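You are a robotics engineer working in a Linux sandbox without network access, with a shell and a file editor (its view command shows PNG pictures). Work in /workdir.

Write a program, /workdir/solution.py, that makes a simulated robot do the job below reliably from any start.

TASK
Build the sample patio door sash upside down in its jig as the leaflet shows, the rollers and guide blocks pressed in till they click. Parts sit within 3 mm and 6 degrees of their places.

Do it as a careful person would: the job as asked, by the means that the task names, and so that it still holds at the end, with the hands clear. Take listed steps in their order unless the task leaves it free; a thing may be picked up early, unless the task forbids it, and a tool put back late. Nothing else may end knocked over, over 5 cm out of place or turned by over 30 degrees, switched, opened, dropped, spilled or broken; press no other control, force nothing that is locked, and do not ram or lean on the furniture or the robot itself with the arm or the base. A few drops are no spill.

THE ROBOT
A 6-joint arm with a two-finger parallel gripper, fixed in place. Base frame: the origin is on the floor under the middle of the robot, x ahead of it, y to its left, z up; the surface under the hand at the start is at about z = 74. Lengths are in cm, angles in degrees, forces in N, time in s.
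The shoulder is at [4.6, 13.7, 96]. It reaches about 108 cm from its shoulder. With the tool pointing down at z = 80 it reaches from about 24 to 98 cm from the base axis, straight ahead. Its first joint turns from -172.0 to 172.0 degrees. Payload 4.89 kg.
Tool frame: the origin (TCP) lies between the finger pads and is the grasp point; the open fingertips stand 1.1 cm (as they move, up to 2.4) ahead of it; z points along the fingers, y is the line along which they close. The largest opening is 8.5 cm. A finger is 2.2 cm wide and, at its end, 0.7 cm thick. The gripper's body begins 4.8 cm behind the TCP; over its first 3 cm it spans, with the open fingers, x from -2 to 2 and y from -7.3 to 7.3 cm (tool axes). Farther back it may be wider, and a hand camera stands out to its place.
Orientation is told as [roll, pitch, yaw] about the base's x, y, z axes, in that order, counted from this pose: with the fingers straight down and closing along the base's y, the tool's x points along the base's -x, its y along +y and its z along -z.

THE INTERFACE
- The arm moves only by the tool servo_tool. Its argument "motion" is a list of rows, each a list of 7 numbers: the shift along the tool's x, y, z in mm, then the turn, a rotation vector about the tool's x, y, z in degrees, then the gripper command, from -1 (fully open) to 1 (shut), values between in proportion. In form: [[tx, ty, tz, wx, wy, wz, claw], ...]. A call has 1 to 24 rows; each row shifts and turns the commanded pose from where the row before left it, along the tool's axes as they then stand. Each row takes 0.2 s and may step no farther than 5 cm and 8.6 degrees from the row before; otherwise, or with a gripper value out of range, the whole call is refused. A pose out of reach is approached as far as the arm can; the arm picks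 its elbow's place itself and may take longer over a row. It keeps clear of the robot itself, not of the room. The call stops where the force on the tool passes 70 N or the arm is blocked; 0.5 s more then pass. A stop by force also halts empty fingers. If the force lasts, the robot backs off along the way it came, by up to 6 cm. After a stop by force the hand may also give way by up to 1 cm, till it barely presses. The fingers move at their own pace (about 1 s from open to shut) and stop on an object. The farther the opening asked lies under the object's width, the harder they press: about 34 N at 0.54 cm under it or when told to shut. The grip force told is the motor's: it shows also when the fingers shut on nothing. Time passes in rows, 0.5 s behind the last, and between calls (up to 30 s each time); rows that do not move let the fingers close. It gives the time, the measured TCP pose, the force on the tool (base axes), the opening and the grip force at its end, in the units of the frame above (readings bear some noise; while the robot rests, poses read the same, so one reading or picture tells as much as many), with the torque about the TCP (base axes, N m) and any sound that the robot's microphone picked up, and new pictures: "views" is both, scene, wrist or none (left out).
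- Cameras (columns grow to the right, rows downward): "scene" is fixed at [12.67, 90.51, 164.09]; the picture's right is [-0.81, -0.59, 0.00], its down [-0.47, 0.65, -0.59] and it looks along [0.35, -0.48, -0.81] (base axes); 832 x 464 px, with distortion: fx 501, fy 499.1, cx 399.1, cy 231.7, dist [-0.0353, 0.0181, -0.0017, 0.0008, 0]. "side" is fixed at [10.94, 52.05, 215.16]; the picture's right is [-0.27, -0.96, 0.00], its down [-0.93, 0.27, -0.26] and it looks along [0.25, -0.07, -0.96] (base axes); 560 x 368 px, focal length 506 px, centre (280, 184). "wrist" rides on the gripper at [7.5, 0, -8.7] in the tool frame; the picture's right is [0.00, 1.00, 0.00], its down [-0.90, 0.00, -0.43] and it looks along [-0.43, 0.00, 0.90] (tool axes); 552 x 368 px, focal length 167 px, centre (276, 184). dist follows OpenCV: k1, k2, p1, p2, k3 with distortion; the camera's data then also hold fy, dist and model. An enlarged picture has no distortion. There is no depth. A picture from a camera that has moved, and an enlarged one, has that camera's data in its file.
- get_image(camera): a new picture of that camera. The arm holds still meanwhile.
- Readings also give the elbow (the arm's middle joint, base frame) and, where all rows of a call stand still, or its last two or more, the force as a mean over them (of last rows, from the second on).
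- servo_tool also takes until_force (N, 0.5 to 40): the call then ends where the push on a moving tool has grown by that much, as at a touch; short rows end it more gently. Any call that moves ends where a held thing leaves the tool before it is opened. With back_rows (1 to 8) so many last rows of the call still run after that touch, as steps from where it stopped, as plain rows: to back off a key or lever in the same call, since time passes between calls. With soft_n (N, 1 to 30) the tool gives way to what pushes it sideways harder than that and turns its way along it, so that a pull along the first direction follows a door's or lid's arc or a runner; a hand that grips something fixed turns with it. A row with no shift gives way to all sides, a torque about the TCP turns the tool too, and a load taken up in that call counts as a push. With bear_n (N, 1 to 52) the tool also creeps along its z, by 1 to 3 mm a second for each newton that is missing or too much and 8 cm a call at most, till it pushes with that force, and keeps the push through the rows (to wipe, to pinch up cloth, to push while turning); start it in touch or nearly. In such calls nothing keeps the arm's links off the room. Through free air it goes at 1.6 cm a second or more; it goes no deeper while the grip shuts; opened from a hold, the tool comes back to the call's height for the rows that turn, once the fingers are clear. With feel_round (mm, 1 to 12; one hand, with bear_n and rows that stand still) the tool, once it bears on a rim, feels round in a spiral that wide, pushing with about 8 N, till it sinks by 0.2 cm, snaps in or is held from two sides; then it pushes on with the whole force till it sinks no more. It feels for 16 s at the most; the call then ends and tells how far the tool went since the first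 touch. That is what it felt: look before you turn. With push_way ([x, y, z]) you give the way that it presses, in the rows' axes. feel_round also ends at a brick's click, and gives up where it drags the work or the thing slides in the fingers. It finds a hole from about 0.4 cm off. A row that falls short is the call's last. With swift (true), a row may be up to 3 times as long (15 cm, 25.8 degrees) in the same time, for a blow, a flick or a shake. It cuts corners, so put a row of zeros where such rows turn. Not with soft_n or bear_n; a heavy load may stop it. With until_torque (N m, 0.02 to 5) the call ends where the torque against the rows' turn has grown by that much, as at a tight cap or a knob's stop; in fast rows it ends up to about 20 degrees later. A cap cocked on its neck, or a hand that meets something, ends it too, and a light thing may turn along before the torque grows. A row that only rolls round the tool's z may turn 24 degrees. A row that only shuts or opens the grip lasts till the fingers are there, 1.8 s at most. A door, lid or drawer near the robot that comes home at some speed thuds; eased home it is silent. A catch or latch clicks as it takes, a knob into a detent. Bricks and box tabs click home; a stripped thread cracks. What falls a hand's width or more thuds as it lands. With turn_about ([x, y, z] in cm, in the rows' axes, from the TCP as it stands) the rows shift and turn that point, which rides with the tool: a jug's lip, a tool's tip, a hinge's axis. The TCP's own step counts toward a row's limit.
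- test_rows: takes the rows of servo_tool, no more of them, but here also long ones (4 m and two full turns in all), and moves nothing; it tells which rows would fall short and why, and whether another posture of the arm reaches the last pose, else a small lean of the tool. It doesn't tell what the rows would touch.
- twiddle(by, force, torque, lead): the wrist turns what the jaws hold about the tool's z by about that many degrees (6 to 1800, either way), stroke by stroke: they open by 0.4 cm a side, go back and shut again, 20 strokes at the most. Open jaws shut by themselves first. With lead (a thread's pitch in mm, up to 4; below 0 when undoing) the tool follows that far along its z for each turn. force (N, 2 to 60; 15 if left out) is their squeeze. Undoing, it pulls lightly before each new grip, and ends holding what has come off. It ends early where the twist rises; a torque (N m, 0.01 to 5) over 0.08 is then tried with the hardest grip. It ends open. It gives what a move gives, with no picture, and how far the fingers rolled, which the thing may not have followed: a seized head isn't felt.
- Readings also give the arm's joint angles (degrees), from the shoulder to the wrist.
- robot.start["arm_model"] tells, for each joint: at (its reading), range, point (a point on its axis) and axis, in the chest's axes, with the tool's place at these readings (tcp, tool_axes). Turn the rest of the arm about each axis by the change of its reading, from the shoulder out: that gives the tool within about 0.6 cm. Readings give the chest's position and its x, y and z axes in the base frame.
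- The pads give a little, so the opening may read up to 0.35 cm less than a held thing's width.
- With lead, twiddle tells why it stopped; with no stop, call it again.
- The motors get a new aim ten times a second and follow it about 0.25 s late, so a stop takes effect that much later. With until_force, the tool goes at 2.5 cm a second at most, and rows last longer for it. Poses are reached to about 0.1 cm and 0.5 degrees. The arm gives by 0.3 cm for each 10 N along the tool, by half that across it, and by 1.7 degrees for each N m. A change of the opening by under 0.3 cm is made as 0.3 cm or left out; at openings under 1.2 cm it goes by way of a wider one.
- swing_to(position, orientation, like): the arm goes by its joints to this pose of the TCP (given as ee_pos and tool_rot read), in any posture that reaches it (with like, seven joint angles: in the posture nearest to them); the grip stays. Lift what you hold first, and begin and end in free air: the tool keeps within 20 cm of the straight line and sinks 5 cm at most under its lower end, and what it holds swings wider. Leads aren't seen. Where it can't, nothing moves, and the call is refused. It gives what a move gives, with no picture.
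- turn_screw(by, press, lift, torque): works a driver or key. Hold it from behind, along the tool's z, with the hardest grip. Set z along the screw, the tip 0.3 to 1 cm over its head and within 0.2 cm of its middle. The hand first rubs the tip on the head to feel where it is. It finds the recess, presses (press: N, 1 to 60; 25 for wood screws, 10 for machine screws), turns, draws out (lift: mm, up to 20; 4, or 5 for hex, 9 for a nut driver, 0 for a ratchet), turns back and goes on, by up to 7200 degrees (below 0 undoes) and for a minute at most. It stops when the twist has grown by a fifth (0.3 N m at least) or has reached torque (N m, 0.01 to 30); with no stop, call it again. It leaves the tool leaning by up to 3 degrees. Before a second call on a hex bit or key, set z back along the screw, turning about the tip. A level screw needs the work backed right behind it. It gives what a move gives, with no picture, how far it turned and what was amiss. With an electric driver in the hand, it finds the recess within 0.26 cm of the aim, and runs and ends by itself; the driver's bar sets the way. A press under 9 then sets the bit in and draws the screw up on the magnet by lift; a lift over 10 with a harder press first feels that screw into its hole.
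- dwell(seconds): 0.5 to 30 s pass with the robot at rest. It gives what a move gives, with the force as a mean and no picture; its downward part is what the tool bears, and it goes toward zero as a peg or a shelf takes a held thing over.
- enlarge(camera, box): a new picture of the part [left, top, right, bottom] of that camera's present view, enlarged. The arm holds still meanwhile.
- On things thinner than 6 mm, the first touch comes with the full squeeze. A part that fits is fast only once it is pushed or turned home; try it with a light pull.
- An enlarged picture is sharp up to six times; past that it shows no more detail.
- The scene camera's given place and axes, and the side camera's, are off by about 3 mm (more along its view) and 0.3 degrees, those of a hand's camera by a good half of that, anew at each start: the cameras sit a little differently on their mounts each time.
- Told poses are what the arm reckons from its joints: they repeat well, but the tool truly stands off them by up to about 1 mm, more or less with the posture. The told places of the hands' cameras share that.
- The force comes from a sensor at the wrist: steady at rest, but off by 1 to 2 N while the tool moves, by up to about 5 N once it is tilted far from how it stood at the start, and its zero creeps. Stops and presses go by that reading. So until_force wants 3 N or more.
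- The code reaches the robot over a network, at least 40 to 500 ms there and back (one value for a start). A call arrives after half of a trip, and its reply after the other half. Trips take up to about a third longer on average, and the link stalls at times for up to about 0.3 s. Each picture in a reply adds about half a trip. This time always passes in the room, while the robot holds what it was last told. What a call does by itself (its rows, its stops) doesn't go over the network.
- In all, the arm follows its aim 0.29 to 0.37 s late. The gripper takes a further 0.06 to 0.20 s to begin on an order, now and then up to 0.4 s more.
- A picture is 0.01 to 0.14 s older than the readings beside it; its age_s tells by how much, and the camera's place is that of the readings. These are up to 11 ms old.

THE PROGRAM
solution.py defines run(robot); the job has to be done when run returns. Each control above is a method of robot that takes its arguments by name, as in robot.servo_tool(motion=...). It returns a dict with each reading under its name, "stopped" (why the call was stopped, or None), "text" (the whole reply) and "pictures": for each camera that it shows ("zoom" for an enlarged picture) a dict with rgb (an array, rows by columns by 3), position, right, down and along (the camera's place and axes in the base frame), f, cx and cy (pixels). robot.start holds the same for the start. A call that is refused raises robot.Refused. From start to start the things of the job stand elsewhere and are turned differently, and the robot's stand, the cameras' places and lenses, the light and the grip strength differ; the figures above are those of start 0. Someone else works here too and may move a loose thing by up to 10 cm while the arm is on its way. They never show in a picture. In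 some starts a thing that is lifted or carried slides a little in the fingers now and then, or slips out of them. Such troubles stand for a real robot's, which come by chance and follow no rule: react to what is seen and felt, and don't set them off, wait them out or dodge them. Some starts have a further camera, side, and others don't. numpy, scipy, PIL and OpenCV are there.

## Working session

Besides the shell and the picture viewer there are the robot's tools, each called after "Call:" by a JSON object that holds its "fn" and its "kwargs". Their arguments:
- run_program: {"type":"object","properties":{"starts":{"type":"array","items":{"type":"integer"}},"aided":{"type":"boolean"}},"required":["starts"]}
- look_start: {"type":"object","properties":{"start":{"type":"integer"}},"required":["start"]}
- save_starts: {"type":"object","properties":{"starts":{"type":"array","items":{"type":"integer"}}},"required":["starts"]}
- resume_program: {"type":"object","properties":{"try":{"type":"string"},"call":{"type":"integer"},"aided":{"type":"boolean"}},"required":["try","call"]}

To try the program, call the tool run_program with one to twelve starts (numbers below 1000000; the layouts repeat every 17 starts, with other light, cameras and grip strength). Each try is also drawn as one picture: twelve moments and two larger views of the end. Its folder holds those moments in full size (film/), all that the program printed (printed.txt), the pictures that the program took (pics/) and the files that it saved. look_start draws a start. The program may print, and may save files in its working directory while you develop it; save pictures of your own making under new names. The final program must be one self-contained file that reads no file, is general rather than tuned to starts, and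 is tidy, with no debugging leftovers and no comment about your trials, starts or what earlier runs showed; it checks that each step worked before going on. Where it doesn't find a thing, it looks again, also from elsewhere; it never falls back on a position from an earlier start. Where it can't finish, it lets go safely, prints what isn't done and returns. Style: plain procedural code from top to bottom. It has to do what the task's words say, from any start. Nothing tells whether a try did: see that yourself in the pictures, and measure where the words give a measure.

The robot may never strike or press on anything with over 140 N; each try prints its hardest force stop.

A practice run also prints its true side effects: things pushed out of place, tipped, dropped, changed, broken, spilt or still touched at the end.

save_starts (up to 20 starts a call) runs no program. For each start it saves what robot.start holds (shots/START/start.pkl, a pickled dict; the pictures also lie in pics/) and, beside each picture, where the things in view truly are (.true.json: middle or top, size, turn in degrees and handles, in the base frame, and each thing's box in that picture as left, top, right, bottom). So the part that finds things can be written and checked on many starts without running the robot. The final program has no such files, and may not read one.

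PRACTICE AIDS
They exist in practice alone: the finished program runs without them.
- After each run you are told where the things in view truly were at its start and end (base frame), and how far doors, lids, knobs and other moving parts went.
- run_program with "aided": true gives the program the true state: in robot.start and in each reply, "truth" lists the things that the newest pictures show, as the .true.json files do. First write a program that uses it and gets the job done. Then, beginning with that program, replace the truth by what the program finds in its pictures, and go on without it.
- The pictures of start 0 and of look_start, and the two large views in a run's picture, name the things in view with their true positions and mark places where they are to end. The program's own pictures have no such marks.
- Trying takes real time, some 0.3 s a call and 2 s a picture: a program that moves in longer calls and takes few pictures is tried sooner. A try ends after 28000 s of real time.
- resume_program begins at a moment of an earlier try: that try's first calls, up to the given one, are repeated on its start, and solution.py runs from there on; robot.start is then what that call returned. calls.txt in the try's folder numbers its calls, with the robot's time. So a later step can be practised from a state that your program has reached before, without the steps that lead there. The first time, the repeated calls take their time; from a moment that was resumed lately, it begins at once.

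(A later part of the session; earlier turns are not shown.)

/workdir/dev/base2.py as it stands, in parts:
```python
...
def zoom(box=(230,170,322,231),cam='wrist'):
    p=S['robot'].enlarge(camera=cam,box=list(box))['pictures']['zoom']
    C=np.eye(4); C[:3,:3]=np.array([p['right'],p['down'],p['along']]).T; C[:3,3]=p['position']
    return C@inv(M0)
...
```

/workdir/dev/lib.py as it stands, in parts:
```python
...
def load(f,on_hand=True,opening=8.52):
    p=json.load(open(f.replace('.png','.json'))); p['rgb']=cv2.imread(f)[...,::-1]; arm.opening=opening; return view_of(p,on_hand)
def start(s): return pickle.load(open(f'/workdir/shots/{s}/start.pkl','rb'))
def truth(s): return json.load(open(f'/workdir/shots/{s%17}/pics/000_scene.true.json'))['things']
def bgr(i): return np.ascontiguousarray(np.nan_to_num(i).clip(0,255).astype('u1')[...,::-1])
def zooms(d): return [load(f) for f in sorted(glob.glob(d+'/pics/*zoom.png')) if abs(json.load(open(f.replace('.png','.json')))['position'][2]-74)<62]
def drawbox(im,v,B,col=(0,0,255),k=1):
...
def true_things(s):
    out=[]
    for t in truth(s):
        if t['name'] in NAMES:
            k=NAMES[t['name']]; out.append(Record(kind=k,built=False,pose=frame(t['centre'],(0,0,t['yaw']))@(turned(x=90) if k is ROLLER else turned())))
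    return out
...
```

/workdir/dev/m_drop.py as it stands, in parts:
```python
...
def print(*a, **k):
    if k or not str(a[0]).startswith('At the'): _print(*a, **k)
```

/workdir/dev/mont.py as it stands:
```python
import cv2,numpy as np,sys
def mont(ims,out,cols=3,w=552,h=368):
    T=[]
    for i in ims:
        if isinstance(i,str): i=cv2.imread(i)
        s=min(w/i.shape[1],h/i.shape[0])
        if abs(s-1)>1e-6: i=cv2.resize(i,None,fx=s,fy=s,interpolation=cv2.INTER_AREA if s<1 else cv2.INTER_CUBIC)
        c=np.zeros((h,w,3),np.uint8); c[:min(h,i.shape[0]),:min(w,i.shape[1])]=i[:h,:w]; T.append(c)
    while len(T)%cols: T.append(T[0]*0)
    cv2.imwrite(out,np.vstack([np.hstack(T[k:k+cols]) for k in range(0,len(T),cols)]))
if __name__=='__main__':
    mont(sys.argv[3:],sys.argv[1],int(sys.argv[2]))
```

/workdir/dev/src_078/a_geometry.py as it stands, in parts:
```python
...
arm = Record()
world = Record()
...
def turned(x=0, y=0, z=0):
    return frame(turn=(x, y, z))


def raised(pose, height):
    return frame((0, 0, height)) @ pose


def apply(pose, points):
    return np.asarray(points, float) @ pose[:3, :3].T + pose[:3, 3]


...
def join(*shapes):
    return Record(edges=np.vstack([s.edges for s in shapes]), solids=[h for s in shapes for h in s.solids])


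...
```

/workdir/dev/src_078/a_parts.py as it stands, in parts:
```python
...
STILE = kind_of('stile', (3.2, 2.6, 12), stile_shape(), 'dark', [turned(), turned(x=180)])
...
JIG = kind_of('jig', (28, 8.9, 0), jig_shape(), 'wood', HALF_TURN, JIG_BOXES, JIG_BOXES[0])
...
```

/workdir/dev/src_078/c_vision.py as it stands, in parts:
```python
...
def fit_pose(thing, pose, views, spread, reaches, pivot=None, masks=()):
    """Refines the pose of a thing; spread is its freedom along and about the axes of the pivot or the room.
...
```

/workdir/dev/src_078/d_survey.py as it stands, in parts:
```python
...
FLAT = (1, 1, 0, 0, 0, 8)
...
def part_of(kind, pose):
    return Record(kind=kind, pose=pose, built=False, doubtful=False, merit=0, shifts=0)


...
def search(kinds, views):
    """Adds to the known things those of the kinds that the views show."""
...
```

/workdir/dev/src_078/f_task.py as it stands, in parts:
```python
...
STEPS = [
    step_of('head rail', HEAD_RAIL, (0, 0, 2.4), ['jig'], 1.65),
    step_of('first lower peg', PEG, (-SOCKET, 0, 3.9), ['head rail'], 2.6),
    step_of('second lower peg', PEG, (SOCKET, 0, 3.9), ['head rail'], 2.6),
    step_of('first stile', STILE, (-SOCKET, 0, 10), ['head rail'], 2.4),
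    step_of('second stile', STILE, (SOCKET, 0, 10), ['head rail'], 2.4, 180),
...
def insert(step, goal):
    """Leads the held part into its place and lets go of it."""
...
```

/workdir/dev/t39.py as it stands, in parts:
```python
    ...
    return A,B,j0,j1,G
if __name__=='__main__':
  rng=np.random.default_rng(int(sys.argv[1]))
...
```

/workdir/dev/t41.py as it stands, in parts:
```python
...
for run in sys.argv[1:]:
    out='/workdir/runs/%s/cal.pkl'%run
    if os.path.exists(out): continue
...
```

View /workdir/runs/078_start155/film.png

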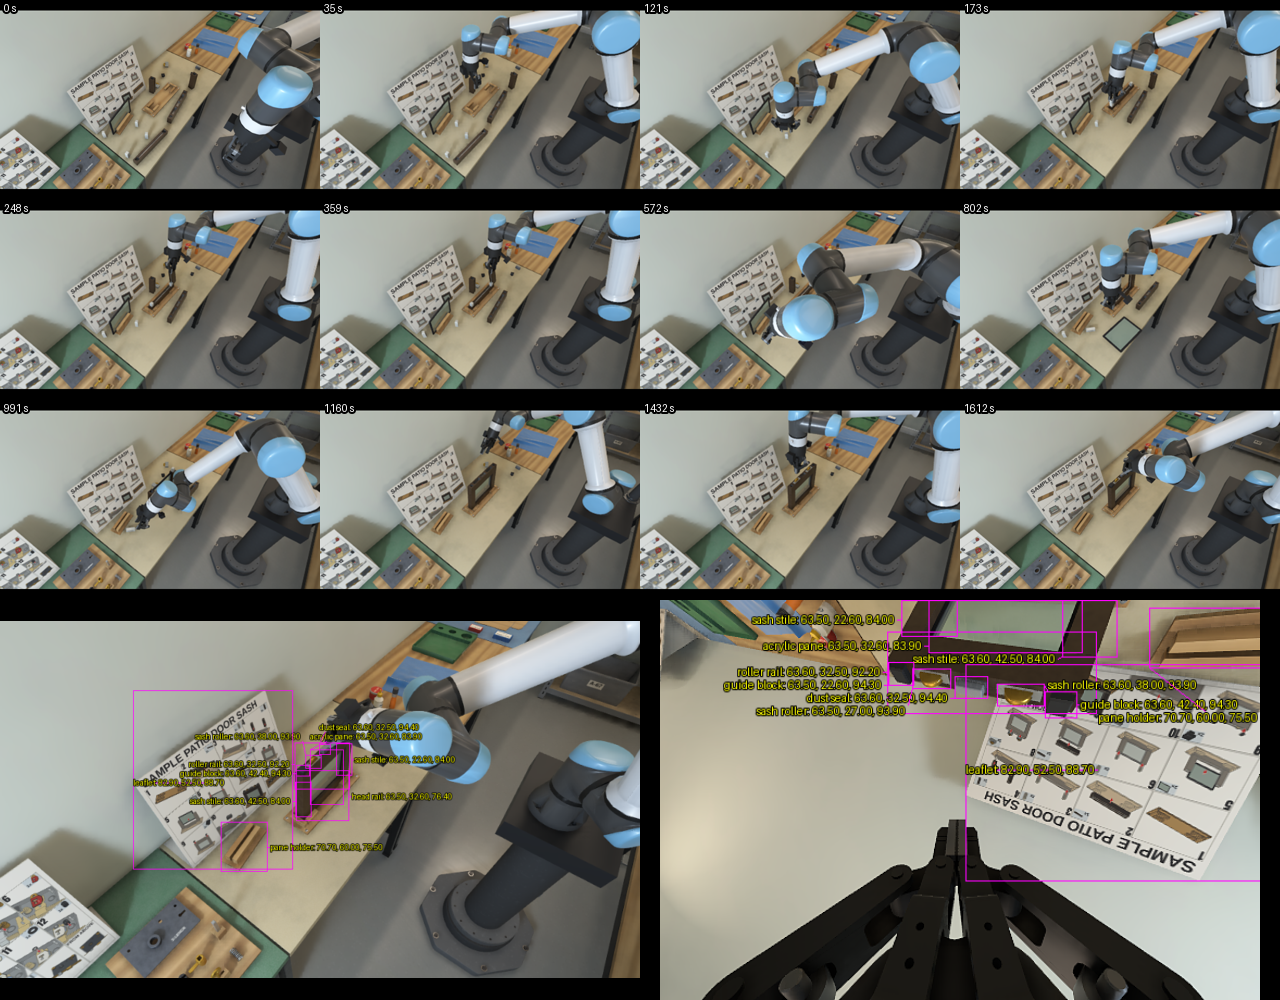

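```bash
cd /workdir/dev && cat > t42.py <<'EOF'
# stile flips in close-ups
from lib import *
def setup(run):
    d='/workdir/runs/'+run; c=pickle.load(open(d+'/cal.pkl','rb')); arm.mount_error=c['mount']; world.top=c['jig'][2,3]; world.bench=c['bench']
    world.jig=Record(kind=JIG,pose=c['jig'],built=True); world.things=[]
    return d,c
def pics(d):
    return sorted(glob.glob(d+'/pics/*zoom.png'),key=lambda f:int(os.path.basename(f).split('_')[0]))
def num(f): return int(os.path.basename(f).split('_')[0])
if __name__=='__main__':
  for run in sys.argv[1:]:
    d,c=setup(run); s=int(run.split('start')[1])
    T=[t.pose for t in true_things(s%17 or 17) if t.kind is STILE] if os.path.exists(f'/workdir/shots/{s%17}') else []
    T=[raised(p,world.top-74) for p in T]
    G=[c['jig']@st.place for st in STEPS if st.kind is STILE]
    P=pics(d)[12:80]; out=[]
    for a,b in zip(P,P[1:]):
        ja,jb=(json.load(open(f.replace('.png','.json'))) for f in (a,b))
        if num(b)!=num(a)+1 or abs(ja['f']-501)>20 or abs(jb['f']-501)>20: continue
        V=[load(f,opening=4.6) for f in (a,b)]
        for tag,poses in (('L',T),('G',G)):
            for p in poses:
                loc=apply(inv(V[0].tool),apply(p,(0,0,6)))
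                if norm(loc[:2])>3.5 or not 2<loc[2]<11: continue
                th=part_of(STILE,p); fs=[fit_pose(th,q,V,FLAT,(.5,.3,.15)) for q in (p,p@turned(z=180))]
                if max(f.quality for f in fs)>.45: out.append('%s%d %.0f/%.0f(%+.1f)'%(tag,num(a),fs[0].evidence,fs[1].evidence,fs[0].evidence-fs[1].evidence))
    print(run,'  '.join(out),flush=True)
EOF
timeout 560 python3 t42.py $(ls ../runs | grep -E "^0(68|77|78)_")
```

```text
068_start129 L112 164/110(+53.9)  G133 160/106(+53.4)  L139 224/143(+81.4)  L171 226/147(+79.0)  G183 65/25(+40.0)  G193 210/149(+61.4)
068_start130 L113 184/129(+54.4)  G134 159/110(+48.3)  L139 150/126(+23.5)  G181 161/147(+14.0)
068_start131 L113 182/131(+51.5)  G134 166/111(+54.8)  L139 237/154(+82.9)  G149 60/21(+39.4)  G159 215/144(+71.2)
068_start132 L123 132/84(+48.1)  G145 152/109(+43.0)  L151 75/60(+15.1)  G170 71/60(+11.5)
068_start133 L114 236/154(+82.4)  G137 227/143(+84.3)  L142 194/136(+57.7)  G163 152/103(+49.4)
068_start134 L117 153/148(+5.1)  G138 131/120(+11.2)  L145 64/51(+12.9)  G164 66/56(+9.9)
068_start135 L113 189/178(+10.9)  G133 135/124(+11.3)  L139 162/115(+47.5)  G158 144/104(+39.6)
068_start136 L130 210/123(+86.6)  G150 234/148(+85.6)  L155 158/118(+40.1)  G175 158/116(+41.9)
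068_start137 L148 175/122(+53.5)  G169 163/111(+52.9)  L174 70/57(+13.1)  G197 74/61(+13.0)
068_start138 L113 205/137(+68.2)  G135 219/141(+78.2)  L141 185/174(+11.2)  G162 157/148(+8.9)
068_start139 L114 183/172(+10.3)  G134 153/139(+14.2)  L140 245/154(+90.5)
068_start140 L114 251/172(+79.1)  G135 234/148(+86.0)  L141 188/130(+57.5)  G161 159/105(+53.9)
077_start141 L115 245/163(+82.4)  G125 63/24(+38.7)  G136 235/150(+84.5)  L141 264/162(+101.3)  G153 58/30(+28.1)  G163 226/140(+85.8)
077_start142 L120 167/112(+55.1)  G141 158/105(+52.4)  L146 152/145(+7.9)  G167 129/119(+10.3)
077_start143 L112 186/134(+52.9)  G133 164/116(+48.2)  L138 183/136(+47.1)  G160 141/93(+47.7)
077_start144 L142 164/121(+43.1)  G163 148/104(+43.9)  L169 153/146(+7.0)  G189 161/148(+13.0)
077_start145 L115 227/146(+80.9)  G125 57/17(+40.7)  G135 228/150(+78.6)  L141 165/122(+43.0)  G161 153/108(+44.5)
077_start146 L112 137/96(+40.9)  G133 158/113(+44.5)  L139 222/146(+76.2)  G161 225/153(+72.1)
077_start147 L114 167/114(+53.4)  G135 164/111(+53.3)  L140 164/127(+36.9)  G182 152/142(+10.4)
077_start148 G134 166/120(+45.5)  L139 216/145(+71.6)  G160 199/150(+48.7)
077_start149 L116 141/99(+42.0)  L159 84/71(+12.8)  G180 77/62(+15.2)  G230 156/119(+37.3)
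077_start150 L112 251/162(+89.4)  G134 231/144(+87.2)  L140 192/139(+53.1)  G160 155/106(+48.7)
077_start151 L307 154/102(+51.9)
077_start152 L114 189/178(+10.9)  G135 149/136(+13.2)  L140 169/118(+50.6)  G161 158/110(+47.9)
078_start153 L140 207/126(+81.2)  G160 218/141(+77.4)  L165 170/125(+44.3)  G185 161/119(+41.3)
078_start154 L111 165/157(+7.7)  G131 129/116(+13.1)  L137 234/146(+87.3)  G158 204/145(+58.9)
078_start155 L113 191/179(+12.4)  G291 163/119(+43.5)  L296 188/177(+10.2)  G315 161/146(+14.4)
078_start156 L156 173/167(+6.1)  G176 146/132(+14.3)  L181 222/142(+79.4)  G202 213/152(+60.6)
078_start157 L112 244/168(+76.3)  G122 60/20(+39.6)  G132 225/145(+80.3)  L138 183/132(+50.4)  G158 158/114(+44.2)
078_start158 L111 248/164(+84.1)  G131 233/149(+84.1)  L137 273/164(+109.7)  G148 67/13(+54.1)  G158 230/149(+81.2)
078_start159 L116 168/121(+47.3)  G137 163/113(+49.5)  L142 159/149(+9.9)  G163 146/136(+9.9)
078_start160 L109 184/130(+54.3)  L152 76/132(-55.5)  G172 157/109(+47.6)  L177 185/133(+51.8)  G198 163/111(+52.0)
078_start161 L132 165/119(+45.5)  G154 157/110(+46.9)  L160 163/155(+7.6)  G180 156/141(+15.1)
078_start162 L112 211/132(+78.6)  G133 203/140(+62.8)  L138 154/115(+39.2)  G158 159/111(+47.2)
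078_start163 L113 167/121(+46.1)  G134 160/116(+44.0)  L139 238/149(+89.1)  G152 51/44(+6.6)  G162 235/158(+76.6)
078_start164 L111 179/122(+57.2)  G132 156/106(+49.8)  L137 143/134(+9.4)  G177 144/158(-13.5)
```

```bash
cd /workdir/runs/078_start155/pics && ls | grep png | sort -n | sed -n 22,90p | tr '\n' ' '; sed -n 1,280p /workdir/src/b_arm.py
```

```text
090_zoom.png 099_zoom.png 108_zoom.png 113_zoom.png 114_zoom.png 124_zoom.png 125_zoom.png 132_zoom.png 133_zoom.png 140_zoom.png 141_zoom.png 148_zoom.png 149_zoom.png 156_zoom.png 157_zoom.png 164_zoom.png 165_zoom.png 172_zoom.png 173_zoom.png 180_zoom.png 181_zoom.png 188_zoom.png 189_zoom.png 196_zoom.png 197_zoom.png 204_zoom.png 205_zoom.png 212_zoom.png 213_zoom.png 220_zoom.png 222_zoom.png 228_zoom.png 229_zoom.png 233_zoom.png 234_zoom.png 239_zoom.png 240_zoom.png 244_zoom.png 245_zoom.png 253_zoom.png 255_zoom.png 257_zoom.png 259_zoom.png 261_zoom.png 263_zoom.png 265_zoom.png 267_zoom.png 272_zoom.png 273_zoom.png 281_zoom.png 282_zoom.png 291_zoom.png 292_zoom.png 296_zoom.png 297_zoom.png 305_zoom.png 306_zoom.png 315_zoom.png 316_zoom.png 320_zoom.png 330_zoom.png 332_zoom.png 334_zoom.png 336_zoom.png 338_zoom.png 340_zoom.png 342_zoom.png 344_zoom.png 347_zoom.png 

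# ---------------------------------------------------------------- the arm's geometry

POINTING_DOWN = turned(y=180)
UPPER_ARM, FOREARM, WRIST_ASIDE, WRIST_AHEAD, HAND_LENGTH = 42.5, 39.2, 13.35, 10.0, 24.2
JOINT_LOW = np.array([-165, -90, 14, -60, 25, -170])
JOINT_HIGH = np.array([165, 105, 148, 265, 155, 170])
FULL_OPENING = 8.52


def spin(axis, angles):
    a, b = {'x': (1, 2), 'y': (2, 0), 'z': (0, 1)}[axis]
    poses = np.tile(np.eye(4), (len(angles), 1, 1))
    poses[:, a, a] = poses[:, b, b] = np.cos(np.radians(angles))
    poses[:, b, a] = np.sin(np.radians(angles))
    poses[:, a, b] = -poses[:, b, a]
    return poses


def link_frames(joints):
    """Frames of forearm, first wrist link, second wrist link and tool for rows of joint angles."""
    j = np.atleast_2d(joints).T
    elbow = frame(arm.shoulder) @ spin('z', j[0]) @ spin('y', j[1]) @ frame((0, 0, UPPER_ARM)) @ spin('y', j[2])
    first = elbow @ frame((0, 0, FOREARM)) @ spin('y', -j[3])
    second = first @ frame((WRIST_AHEAD, WRIST_ASIDE, 0)) @ spin('x', 90 - j[4])
    tool = second @ spin('z', -j[5]) @ frame((0, 0, -HAND_LENGTH)) @ POINTING_DOWN
    return elbow, first, second, tool


def joints_for(poses):
    """Joint angles for tool poses, with the elbow up, and whether each pose is in reach."""
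    poses = np.reshape(poses, (-1, 4, 4))
    wrist = poses[:, :3, 3] - HAND_LENGTH * poses[:, :3, 2] - arm.shoulder
    radius = np.sqrt(np.maximum((wrist[:, :2] ** 2).sum(1) - WRIST_ASIDE ** 2, 1))
    pan = np.degrees(np.arctan2(wrist[:, 1], wrist[:, 0]) - np.arctan2(WRIST_ASIDE, radius))
    rest = spin('z', -pan) @ poses @ POINTING_DOWN
    pitch = np.arctan2(rest[:, 0, 2], rest[:, 2, 2])
    roll = np.arcsin(np.clip(-rest[:, 1, 2], -1, 1))
    twist = np.arctan2(rest[:, 1, 0], rest[:, 1, 1])
    out, up = radius - WRIST_AHEAD * np.cos(pitch), wrist[:, 2] + WRIST_AHEAD * np.sin(pitch)
    bend = np.arccos(np.clip((out ** 2 + up ** 2 - UPPER_ARM ** 2 - FOREARM ** 2) / (2 * UPPER_ARM * FOREARM), -1, 1))
    lean = np.arctan2(out, up) - np.arctan2(FOREARM * np.sin(bend), UPPER_ARM + FOREARM * np.cos(bend))
    joints = np.c_[pan, np.degrees(np.c_[lean, bend, lean + bend - pitch, np.pi / 2 - roll, -twist])]
    return joints, ((joints > JOINT_LOW) & (joints < JOINT_HIGH)).all(1)


def fingertip(opening):
    """How far the fingertips stand ahead of the TCP."""
    return np.sqrt(5.715 ** 2 - (opening / 2 - 0.55) ** 2) - 3.27


@functools.lru_cache(None)
def hand_boxes(opening):
    tip, half = fingertip(opening), opening / 2
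    boxes = [box((-2, 2), np.array([-1, 1]) * max(half + 3.2, 6.6), (-10, tip - 6.2)),
             box((-3.9, 3.9), (-4.3, 4.3), (-16, -6.8)),
             box((3, 10.5), (-2, 2), (-14.5, -8.2)),
             box((-7, -3), (-2.5, 2.5), (-14, -6.8))]
    for side in (-1, 1):
        boxes += [box((-1.1, 1.1), side * (half + np.array([0, 0.8])), (tip - 1.9, tip)),
                  box((-1.3, 1.3), side * (half + np.array([0, 1.6])), (tip - 3.6, tip - 1.9)),
                  box((-2, 2), side * (half + np.array([0, 3.1])), (tip - 6.2, tip - 3.6))]
    return np.array(boxes)


def arm_boxes(joints, carried):
    """The boxes of the arm's outer links and of what rides on the tool, for rows of joint angles."""
    elbow, first, second, tool = link_frames(joints)
    thick = np.array([-4.2, 4.2])
    links = [elbow @ box(thick, (-4.2, 5), (0, FOREARM + 4.2)),
             elbow @ box((-6, 6), (-6, 19), (-6, 12)),
             first @ box(thick, (-6, WRIST_ASIDE + 4.2), thick),
             first @ box((-6, WRIST_AHEAD + 4.2), WRIST_ASIDE + thick, thick),
             second @ box(thick, thick, (-10, 6))]
    return np.concatenate([np.stack(links, 1), tool[:, None] @ carried], 1)


def carried_boxes():
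    hand = hand_boxes(arm.opening)
    return np.concatenate([hand, arm.hold @ arm.load.kind.boxes]) if arm.load else hand


def others(*ignored):
    return [thing for thing in world.things if not any(thing is other for other in ignored)]


def loose_parts():
    return [thing for thing in world.things if not thing.built and thing.kind not in (JIG, HOLDER, LEAFLET)]


def obstacles(*ignored):
    return np.concatenate([world.keep_out] + [t.pose @ t.kind.boxes for t in others(arm.load, *ignored)])


def off_bench(boxes):
    """How far groups of boxes are from the bench. Only for a fallen pane may they come down between it and the robot's stand."""
    if not world.by_edge:
        return lowest(boxes) - world.top
    return clearance(boxes, np.array([world.bench @ box((-BENCH_DEPTH / 2 - 0.6, 60), (-200, 200), (-74, 0)),
                                      box((-16, 21), (-24, 19), (0, 84))]))


# ---------------------------------------------------------------- moving

def told_pose(reply):
    pose = frame(reply['ee_pos'])
    pose[:3, :3] = Rotation.from_euler('xyz', reply['tool_rot'], degrees=True).as_matrix()
    return pose @ POINTING_DOWN


def line(start, end, step):
    """Poses from start to end, at most step apart and within the turn that a row allows."""
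    distance, angle = apart(start, end)
    count = int(max(1, np.ceil(distance / step), np.ceil(angle / 8)))
    change = inv(start) @ end
    return [start @ frame(change[:3, 3] * k / count, turn_of(change) * k / count) for k in range(1, count + 1)]


def send(poses, options):
    """One call of the arm, with a row for each pose. Gives the poses that it passed, back from where it is now."""
    rows, aims = [], [arm.aim]
    for pose in poses:
        change = inv(aims[-1]) @ pose
        shift, turn = np.round(change[:3, 3], 2), np.round(turn_of(change), 1)
        rows.append([float(v) for v in (*shift * 10, *turn, arm.claw)])
        aims.append(aims[-1] @ frame(shift, turn))
    arm.reply = robot.servo_tool(motion=rows, **options)
    arm.opening, arm.aim, arm.told = arm.reply['gripper_width'], aims[-1], told_pose(arm.reply)
    arm.snapped |= any(sound in str(arm.reply.get('heard')) for sound in ('snap', 'click'))
    arm.stopped = arm.reply['stopped'] or ('out of reach' if 'out of reach' in arm.reply['text'] else '')
    if arm.stopped:
        passed = [pose for a, b in zip(aims, aims[1:]) for pose in [a, *line(a, b, 0.1)]]
        nearest = min(passed, key=lambda pose: apart(pose, arm.told) @ [1, 0.1])
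        arm.aim = nearest if (apart(nearest, arm.told) < (0.5, 2)).all() else arm.told
    note('  servo', len(rows), options or '', apart(arm.aim, arm.told), brief(arm.reply))  #DEV
    return aims[::-1]


def follow(poses, **options):
    """Leads the tool through the poses. Tells whether it came to the last."""
    for first in range(0, len(poses), 24):
        way_back = send(poses[first:first + 24], options)
        stopped = arm.stopped
        if arm.load and 'left the tool' in stopped:
            send([arm.aim] * 5, {})
        if arm.load and arm.opening < 0.3:
            world.things = others(arm.load)
            name, arm.load = arm.load.kind.name, None
            raise Trouble(f'the {name} slipped out of the fingers')
        nearest = np.argmin([apart(pose, arm.told) @ [1, 0.1] for pose in way_back])
        if stopped == 'out of reach':
            send([*line(arm.aim, way_back[nearest], 2), *way_back[nearest + 1:]][:24], {})
            raise Trouble('the place is out of reach')
        if stopped:
            return False
        if (apart(arm.aim, arm.told) > (1.2, 4)).any():
            send(way_back[1:nearest + 2], {})
            raise Trouble('something is in the way of the arm')
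    return True


def move(*poses, step=2.0, **options):
    """Moves along straight lines."""
    return follow([p for a, b in zip((arm.aim, *poses), poses) for p in line(a, b, step)], **options)


def set_opening(opening):
    arm.claw = float(np.clip(1 - 2 * opening / FULL_OPENING, -1, 1))
    follow([arm.aim])


def settle(pose):
    """Goes to a pose with a last step that is large enough for the arm to follow it exactly."""
    return move(raised(pose, 0.35) @ turned(z=1.5), pose, pose, step=0.9)


def sweep(a, b, step):
    """Joint angles from a to b, so close that the tool moves about step from one to the next."""
    coarse = link_frames(np.linspace(a, b, 5))[3]
    shifts, turns = zip(*map(apart, coarse, coarse[1:]))
    return np.linspace(a, b, 1 + int(max(1, np.ceil(4 * max(max(shifts) / step, max(turns) / (1.8 * step))))))


def fall_risk(places):
    """How bad it is to lose a part at these places: high up, near the bench's edge or the leaflet, or over other parts."""
    x, y, height = np.moveaxis(apply(inv(world.bench), places), -1, 0)
    from_leaflet = norm(np.maximum(np.abs(apply(inv(world.leaflet.pose), places)[..., :2]) - (0, 21), 0), axis=-1)
    inside = np.min([x + BENCH_DEPTH / 2, BENCH_WIDTH / 2 - np.abs(y), from_leaflet - 4], 0)
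    below = sum(np.exp(-norm(places[..., :2] - part.pose[:2, 3], axis=-1) ** 2 / 20) for part in loose_parts() if part is not arm.load)
    return height / 8 + 8 * below + 30 * np.exp(np.minimum(-inside / (0.3 * np.abs(height) + 1), 1))


def leg_costs(starts, ends, loaded):
    """What speaks against the legs between rows of joint angles: their length, and with a load the harm that a fall would do."""
    joints = np.linspace(starts, ends, 10 if loaded else 2)
    places = link_frames(joints.reshape(-1, 6))[3][:, :3, 3].reshape(len(joints), -1, 3)
    lengths = np.maximum(norm(np.diff(places, axis=0), axis=-1).sum(0), np.abs(ends - starts).max(-1) / 2.5)
    return lengths * (1 + fall_risk(places).mean(0)) if loaded else lengths


def possible_ways(start, goal, rising):
    """Poses, and ways through them as rows of their numbers.

    A rising way keeps low till it is near the goal, and may turn toward the goal's heading, or tilt halfway too, while it is low.
    """
    def above(pose):
        inward = unit((arm.shoulder - pose[:3, 3]) * [1, 1, 0])
        shifts = [inward * back + [0, 0, up] for back in (0, 8, 20) for up in (0, 2, 5, 9, 14, 19, 26, 36)]
        shifts += [inward * 3 + [0, side, up] for side in (-5, 5) for up in (3, 10, 22)]
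        return [frame(shift) @ pose for shift in shifts]

    poses = above(start) + above(goal)
    last = len(poses) // 2
    ways = [(0, a, a, b, b, last) for a in range(last) for b in range(last, 2 * last)]
    poses.append(frame((-6, 0, 1.5)) @ goal)
    change = goal @ inv(start)
    heading = turned(z=np.degrees(np.arctan2(change[1, 0] - change[0, 1], change[0, 0] + change[1, 1])))
    tilt = turn_of(change @ inv(heading))
    turns = [turned(), heading, frame(turn=tilt / 2) @ heading][:3 if norm(tilt) > 30 else 2]
    for x, y, turn in itertools.product((-11, -6, 0, 11), (-24, -12, 0, 12, 24), turns) if rising else ():
        top, first = frame((x, y, 1.5)) @ goal, len(poses)
        under, rise = frame((*top[:2, 3], start[2, 3])) @ turn @ frame(-start[:3, 3]) @ start, top[2, 3] - start[2, 3]
        poses += [top] + [raised(under, up) for up in (2, 5, 9, 14, rise, rise + 6)]
        ways += [(0, a, first + low, first + high, b, last) for low in (1, 2, 3, 4) for a in range(low + 1)
                 for high in (0, 5, 6) for b in (last, last + 2, 2 * last)]
    return poses, np.array(ways)


def route(start, goal, carried, around):
    """Joint angles at the corners of a clear way between two tool poses, or None. A load is kept where a fall does least harm."""
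    def room(joints):
        boxes = arm_boxes(joints, carried)
        return np.minimum(clearance(boxes, around), off_bench(boxes))

    @functools.lru_cache(None)
    def gaps_on(a, b):
        joints = sweep(nodes[a], nodes[b], 1.5)
        return room(joints), link_frames(joints)[3][:, :3, 3]

    @functools.lru_cache(None)
    def clear(a, b, margin):
        gaps, spots = gaps_on(a, b) if a != b else (free[[a]], places[[a]])
        near_ends = [min(free[end], margin) - 0.3 + 0.15 * norm(spots - places[end], axis=1) for end in ends]
        return (gaps >= np.minimum(margin, np.minimum(*near_ends))).all()

    loaded = len(carried) > len(hand_boxes(0))
    poses, ways = possible_ways(start, goal, loaded and goal[2, 3] > start[2, 3] + 10)
    nodes, reached = joints_for(poses)
    ends = ways[0, [0, -1]]
    reached[ends] = True
    places, free, ways = link_frames(nodes)[3][:, :3, 3], room(nodes), ways[reached[ways].all(1)]
    legs, which = np.unique(ways[:, :-1] * len(nodes) + ways[:, 1:], return_inverse=True)
    costs = leg_costs(nodes[legs // len(nodes)], nodes[legs % len(nodes)], loaded)[which].reshape(len(ways), -1).sum(1)
    costs = np.outer((1, 1.25 if loaded else 10, 100, 1000), costs)
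    for tier, k in zip(*np.unravel_index(costs.argsort(None), costs.shape)):
        way, margin = ways[k].tolist(), (3.0, 1.5, 0.7, 0.15)[tier]
        if all(clear(a, b, margin) for a, b in [*zip(way, way), way[:2], *zip(way[::-1][1:], way[::-1])]):
            return [nodes[node] for node, _ in itertools.groupby(way)]
    return None


def travel(goal):
    """Goes to a pose along a clear way; slowly and by feel where it is tight or leads down among the things."""
    carried, around = carried_boxes(), obstacles()
    corners = route(arm.aim, goal, carried, around)
    if corners is None:
        raise Trouble('no clear way for the arm')
    legs = [sweep(a, b, 3 if arm.load else 4.2) for a, b in zip(corners, corners[1:])]
    joints = np.vstack([corners[0]] + [rows for leg in legs for rows in (leg[1:], leg[-1])])
    boxes = arm_boxes(joints, carried)
    heights = lowest(boxes) - world.top
    wary = (clearance(boxes, around)[1:] < 1.2) | ((heights[1:] < 13) & (np.diff(heights) < -0.3))
    poses = zip(link_frames(joints[1:])[3], wary | np.r_[False, wary[:-1]])
    for slowly, stretch in itertools.groupby(poses, key=lambda item: item[1]):
        if not follow([pose for pose, _ in stretch], **(dict(until_force=12) if slowly else {})):
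            raise Trouble('the arm was stopped on its way')
```

```bash
cd /workdir/runs/078_start155/pics && python3 - <<'EOF'
import sys; sys.path.insert(0,'/workdir/dev')
from mont import mont
import cv2, numpy as np
names=[108,113,114,124,125,133,141,213,220,222,228,229,233,234,239,240,244,245,272,273]
ims=[]
for n in names:
    i=cv2.imread('%03d_zoom.png'%n); i=(255*(i/255.)**0.6).astype('u1'); cv2.putText(i,str(n),(5,25),0,0.9,(0,0,255),2); ims.append(i)
mont(ims,'/tmp/a.png',5,372,248)
EOF
sed -n 86,215p ../calls.txt | awk '{printf "%s:%s%s ",$1,$2,substr($4,1,1)}'
```

```text
86:191.4s 87:191.5e 88:193.4s 89:196.8s 90:198.2s 91:198.3e 92:198.4e 93:200.0s 94:203.3s 95:204.9s 96:206.1s 97:210.9s 98:214.9s 99:216.3s 100:216.3e 101:216.5e 102:229.7s 103:231.1s 104:232.5s 105:233.5s 106:234.9s 107:234.9e 108:235.1e 109:248.0s 110:249.5s 111:251.0s 112:252.0s 113:253.4s 114:253.5e 115:253.6e 116:266.0s 117:267.4s 118:268.8s 119:269.8s 120:271.2s 121:271.2e 122:271.4e 123:284.8s 124:286.1s 125:287.6s 126:288.6s 127:289.9s 128:290.2e 129:290.4e 130:303.7s 131:305.1s 132:306.5s 133:307.5s 134:308.9s 135:308.9e 136:309.1e 137:322.7s 138:324.1s 139:325.5s 140:326.5s 141:327.9s 142:327.9e 143:328.1e 144:340.9s 145:342.3s 146:343.7s 147:344.7s 148:346.1s 149:346.2e 150:346.3e 151:359.4s 152:360.8s 153:362.2s 154:363.2s 155:364.6s 156:364.6e 157:364.8e 158:378.9s 159:380.3s 160:381.7s 161:382.6s 162:384.0s 163:384.1e 164:384.3e 165:397.4s 166:398.8s 167:400.3s 168:401.3s 169:402.7s 170:402.8e 171:402.9e 172:416.1s 173:417.4s 174:418.9s 175:419.9s 176:421.3s 177:421.4e 178:421.5e 179:434.8s 180:436.1s 181:437.5s 182:438.5s 183:440.5s 184:441.9s 185:442.0e 186:442.1e 187:455.8s 188:463.2s 189:465.2s 190:466.6s 191:466.7e 192:466.8e 193:481.7s 194:483.7s 195:485.1s 196:485.2e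 197:485.3e 198:500.8s 199:502.8s 200:504.2s 201:504.3e 202:504.4e 203:520.1s 204:522.1s 205:523.5s 206:523.6e 207:523.7e 208:538.8s 209:540.0s 210:541.2s 211:543.8s 212:545.0s 213:548.6s 214:548.7e 215:551.1s 
```

View /tmp/a.png

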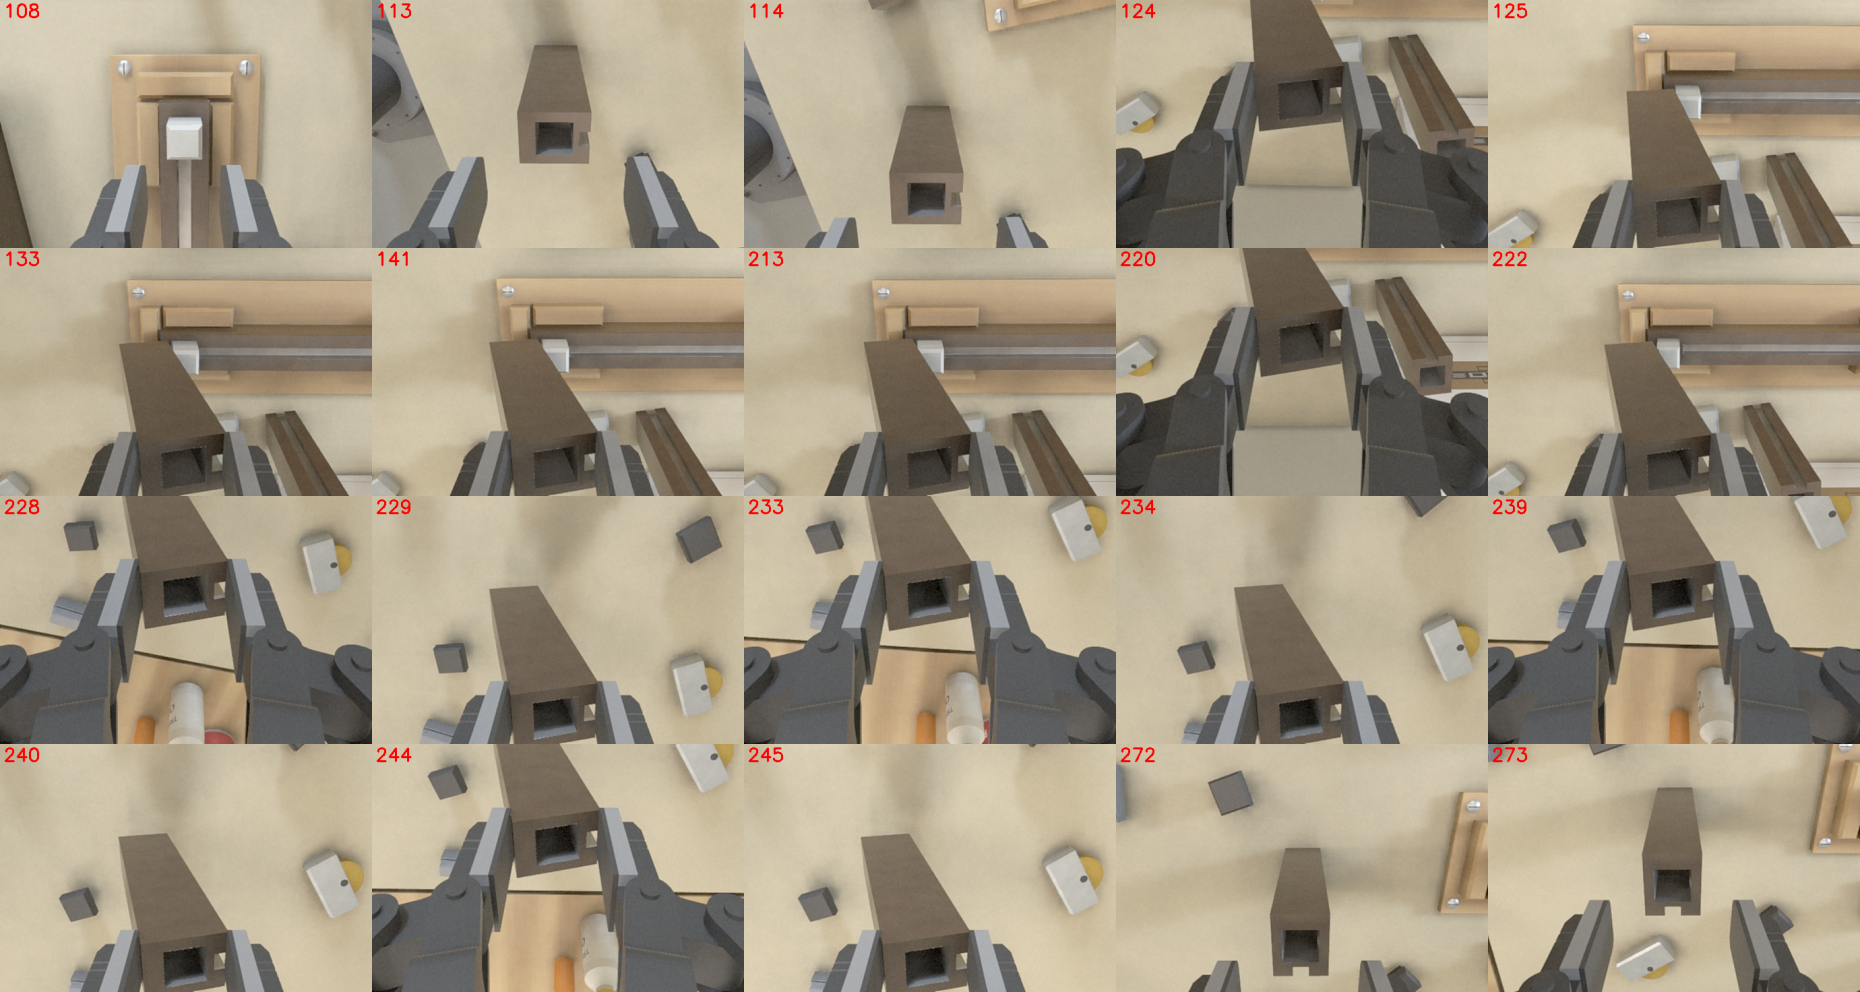

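```bash
cd /workdir && ls runs/*/o.txt | wc -l; grep -h "^hold\| hold " runs/068_start131/o.txt | head -5; cat dev/hooks.py | sed -n 1,80p
```

```text
197


import time as _time, warnings; warnings.filterwarnings("ignore", "Gimbal")
np.set_printoptions(precision=2, suppress=True, linewidth=200)
_log = Record(f=None, t0=_time.process_time())
def note(*a):
    if _log.f is None: _log.f = open('o.txt', 'w', buffering=1)
    print('[%.0f]' % (_time.process_time() - _log.t0), *[('%.2f' % v if isinstance(v, float) else v) for v in a], file=_log.f)
def brief(r):
    ex = [l for l in r['text'].split('\n') if l.split(':')[0] not in ('time','ee_pos','tool_rot','ft_force','torque','gripper_width','gripper_force','joint angles','elbow','chest position','chest axes','mean force',"joints allow a turn about the tool's z of") and not l.startswith('stopped')]
    return 't%s %s %s F%s w%s %s %s' % (r['time'], r['ee_pos'], r['tool_rot'], r['ft_force'], r['gripper_width'], (r['stopped'] or '')[:90], ' '.join(ex) + (' KEYS %s' % [(k, r[k]) for k in r if k not in ('text','pictures','truth') and 'snap' in str(r[k])] if 'snap' in r['text'] else ''))
def show(T):
    return '%s %s' % (np.round(T[:3, 3], 2), np.round(Rotation.from_matrix(T[:3, :3]).as_euler('xyz', degrees=True), 1))
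def keep(name, obj):
    import pickle; pickle.dump(obj, open(name + '.pkl', 'wb'))
_TN={'head rail':'head rail','corner peg':'corner peg','stile':'sash stile','pane':'acrylic pane','roller rail':'roller rail','dust seal':'dust seal','roller':'sash roller','guide block':'guide block','pane holder':'pane holder'}
def versus(thing, pose):
    c = [t for t in (getattr(world, 'truth', None) or []) if t['name'] == _TN.get(thing.kind.name)]
    if not c: return ''
    t = min(c, key=lambda t: norm(t['centre'] - pose[:3, 3]))
    return 'ERR %s yaw %.1f/%s tilt %.1f/%s' % (np.round(pose[:3, 3] - t['centre'], 2), np.degrees(np.arctan2(pose[1, 0], pose[0, 0])), t['yaw'], np.degrees(np.arccos(min(1, abs(pose[2, 2])))), t['tilt'])
class Counted:
    def __init__(s, r, n=0): s.r = r; s.n = n; s.start = r.start; s.Refused = r.Refused
    def __getattr__(s, k):
        f = getattr(s.r, k)
        def g(**a):
            s.n += 1; out = f(**a)
            if isinstance(out, dict) and out.get('truth'): world.truth = out['truth']
            return out
        return g
def _kinds(): return {k.name: k for k in (HEAD_RAIL, ROLLER_RAIL, PEG, STILE, PANE, ROLLER, GUIDE, SEAL, JIG, HOLDER, LEAFLET)}
def dump(tag):
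    import pickle
    K = {id(k): n for n, k in _kinds().items()}; K.update({id(s): i for i, s in enumerate(STEPS)})
    class P(pickle.Pickler):
        def persistent_id(s, o):
            if isinstance(o, Record) and id(o) in K: return K[id(o)]
            if isinstance(o, np.ndarray) and o.size > 50000: return 'z' + ' '.join(map(str, o.shape))
    P(open('s_%03d.pkl' % robot.n, 'wb')).dump((vars(arm), vars(world), robot.n)); note('DUMP', robot.n, tag)
def restore(path):
    import pickle
    class U(pickle.Unpickler):
        def persistent_load(s, n): return STEPS[n] if isinstance(n, int) else np.zeros((368, 552, 3), 'f4') if n == 'none' else np.zeros(list(map(int, n[1:].split())), 'f4') if n[0] == 'z' else _kinds()[n]
    a, w, n = U(open(path, 'rb')).load(); vars(arm).update(a); vars(world).update(w)
    for kind, _ in STOCK[2:]: kind.grips = grips_of(kind)
    world.leaflet = [t for t in world.things if t.kind is LEAFLET][0]; vars(world).setdefault('failed_grips', []); vars(world).setdefault('by_edge', False); vars(arm).setdefault('down', np.array([0,0,1.]))
    return n
def off(t):
    c = [u for u in (getattr(world, 'truth', None) or []) if u['name'] == _TN.get(t.kind.name)]
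    return c and t.kind is not HOLDER and 0.4 < min(norm(u['centre'] - t.pose[:3, 3]) for u in c) < 6
def resume(the_robot, path):
    global robot
    robot = Counted(the_robot, restore(path))grep: runs/068_start131/o.txt: No such file or directory
```

View /workdir/runs/078_start162/film.png

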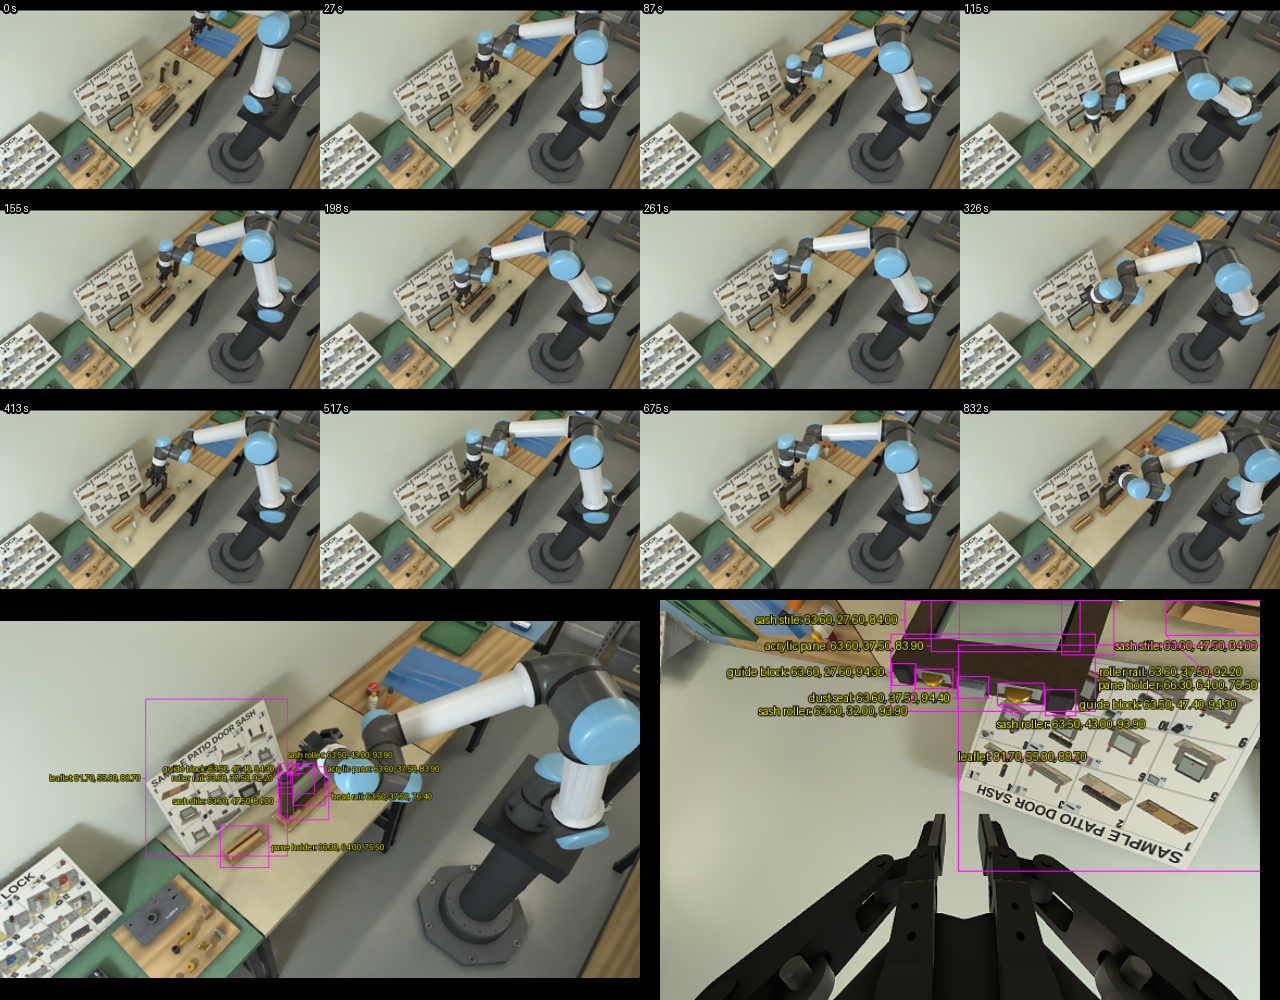

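```bash
cd /workdir && python3 - <<'EOF'
import glob,re,collections,numpy as np
Q=collections.defaultdict(list)
for f in sorted(glob.glob('runs/0[4-7]*/o.txt')):
    L=open(f).read().split('\n')
    for i,l in enumerate(L):
        m=re.search(r'\] hold ([a-z ]+) \[([^\]]*)\] \[([^\]]*)\] ([\d.]+) (\d+)',l)
        if not m: continue
        ok=None
        for k in L[i+1:i+25]:
            if ' MISS ' in k: ok=True;break
            if '] hold ' in k or 'TROUBLE' in k: ok=False;break
            if 'DUMP' in k: break
        Q[m[1]].append((float(m[4]),ok,f.split('/')[1],np.array(m[2].split(),float).round(1),np.array(m[3].split(),float).round(0),int(m[5])))
for k,v in Q.items():
    g=np.array([q[0] for q in v if q[1]]); b=np.array([q[0] for q in v if q[1] is False])
    print(k,len(g),np.percentile(g,[0,1,5,50]).round(2),'| not in',len(b),np.percentile(b,[0,10,25,50]).round(2) if len(b) else '')
    for q in sorted(v,key=lambda q:q[0])[:4]: print('     ',*q)
EOF
cd runs/078_start162; sed -n 140,200p calls.txt | awk '{printf "%s:%s%s ",$1,$2,substr($4,1,1)}'; ls pics | grep png | sort -n | sed -n 34,70p | tr '\n' ' '
```

```text
roller 105 [0.49 0.63 0.74 0.83] | not in 0 
      0.49 True 054_start127 [-0.   0.   0.2] [-0. -1.  0.] 174
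      0.59 None 055_start125 [-0.1 -0.  -0. ] [-0. -0.  0.] 131
      0.59 None 067_start41 [ 0. -0. -0.] [-0.  0.  0.] 129
      0.61 None 072_start136 [-0.1  0.   0.2] [ 0. -0.  0.] 145
head rail 68 [0.62 0.63 0.66 0.74] | not in 1 [0.65 0.65 0.65 0.65]
      0.61 None 059_start8 [-0.5  0.   0.5] [-0. -0.  0.] 145
      0.62 True 059_start7 [-0.  -0.  -0.1] [-0.  0.  0.] 110
      0.63 True 067_start22 [ 0.   0.  -0.4] [0. 0. 0.] 120
      0.65 True 054_start121 [-0.  0. -0.] [-0.  0.  0.] 137
corner peg 238 [0.63 0.64 0.69 0.81] | not in 7 [0.71 0.72 0.72 0.73]
      0.51 None 067_start41 [ 0.1 -0.  -0. ] [-0. -0.  0.] 100
      0.62 None 067_start14 [ 0.1  0.  -0.1] [-0. -0. -0.] 110
      0.63 True 041_start84 [ 0. -0. -0.] [-0.  0.  0.] 80
      0.63 True 042_start95 [ 0.1 -0.  -0.1] [-0.  0.  0.] 79
stile 134 [0.6  0.71 0.75 0.84] | not in 1 [0.8 0.8 0.8 0.8]
      0.6 True 067_start16 [-0. -0.  0.] [ 0.  0. -0.] 138
      0.7 True 059_start2 [ 0. -0. -0.] [0. 0. 0.] 287
      0.74 True 054_start118 [ 0.  -0.  -0.1] [ 0.  0. -0.] 285
      0.74 True 059_start10 [ 0.1 -0.  -0.1] [ 0.  0. -0.] 289
pane 61 [0.6  0.61 0.65 0.7 ] | not in 61 [0.62 0.66 0.68 0.7 ]
      0.6 True 054_start127 [0. 0. 0.] [-0. -0.  0.] 181
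      0.61 True 054_start118 [-0.  0.  0.] [-0. -0.  0.] 178
      0.62 False 049_start7 [-0.1  0.  -0. ] [ 0.  0. -0.] 251
      0.62 True 054_start121 [ 0.1 -0.  -0.1] [ 0. -0. -0.] 175
roller rail 51 [0.6  0.64 0.68 0.77] | not in 0 
      0.47 None 067_start45 [-0.   0.  -0.1] [0. 0. 0.] 122
      0.52 None 067_start45 [0.4 0.  1.4] [ 0. -0.  0.] 130
      0.6 True 059_start7 [ 0. -0. -0.] [-0.  0. -0.] 101
      0.67 True 067_start14 [ 0.   0.  -0.1] [0. 0. 0.] 120
guide block 97 [0.24 0.42 0.5  0.65] | not in 2 [0.42 0.44 0.46 0.5 ]
      0.24 True 060_start2 [ 0.1  0.  -0. ] [-0.  0. -0.] 77
      0.27 None 059_start11 [-0.  0.  0.] [-0.  0. -0.] 96
      0.42 False 041_start88 [ 0.4  0.  -0. ] [ 0.  0. -0.] 106
      0.43 True 059_start1 [ 0. -0.  0.] [ 0. -0.  0.] 90
dust seal 46 [0.38 0.39 0.43 0.56] | not in 4 [0.04 0.17 0.36 0.5 ]
      0.04 False 059_start0 [ 0. -0.  0.] [ 0. -0.  0.] 50
      0.04 None 059_start0 [ 0. -0.  0.] [0. 0. 0.] 51
      0.38 True 042_start102 [-0. -0.  0.] [-0. -0. -0.] 57
      0.41 True 062_start7 [ 0.2 -0.   0. ] [ 0. -0.  0.] 87
140:284.2s 141:285.8s 142:286.6s 143:288.0s 144:291.9s 145:292.0e 146:294.2s 147:294.3e 148:296.2s 149:296.3e 150:298.8s 151:298.9e 152:301.4s 153:301.5e 154:304.0s 155:304.1e 156:306.6s 157:306.7e 158:309.0s 159:309.1e 160:320.1s 161:320.2e 162:321.9s 163:322.0e 164:324.3s 165:324.4e 166:326.1s 167:326.2e 168:328.7s 169:328.8e 170:337.7s 171:337.8e 172:340.7s 173:340.8e 174:342.2s 175:345.4s 176:345.5e 177:347.7s 178:347.8e 179:349.7s 180:349.9e 181:352.1s 182:352.3e 183:354.6s 184:354.7e 185:357.4s 186:357.5e 187:359.8s 188:359.9e 189:362.6s 190:362.8e 191:370.3s 192:374.8s 193:376.2s 194:376.3e 195:377.8s 196:380.8s 197:382.4s 198:384.0s 199:389.0s 200:390.5s 149_zoom.png 158_zoom.png 159_zoom.png 164_zoom.png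 173_zoom.png 175_zoom.png 177_zoom.png 179_zoom.png 181_zoom.png 183_zoom.png 185_zoom.png 188_zoom.png 190_zoom.png 192_zoom.png 194_zoom.png 197_zoom.png 199_zoom.png 201_zoom.png 203_zoom.png 207_zoom.png 209_zoom.png 211_zoom.png 213_zoom.png 215_zoom.png 217_zoom.png 219_zoom.png 221_zoom.png 226_zoom.png 234_zoom.png 235_zoom.png 240_zoom.png 246_zoom.png 251_zoom.png 259_zoom.png 267_zoom.png 273_zoom.png 280_zoom.png 
```

```bash
cd /workdir/runs/078_start162/pics && python3 - <<'EOF'
import sys; sys.path.insert(0,'/workdir/dev')
from mont import mont
import cv2, numpy as np, json
names=[164,173,177,179,181,190,192,194,197,199,201,203,207,209,211,213,215,217,219,226]
ims=[]
for n in names:
    i=cv2.imread('%03d_zoom.png'%n); j=json.load(open('%03d_zoom.json'%n)); cv2.putText(i,'%d %s'%(n,np.round(j['position']).astype(int)),(5,25),0,0.9,(0,0,255),2); ims.append(i)
mont(ims,'/tmp/a.png',5,372,248)
EOF
```

```text
(no output)
```

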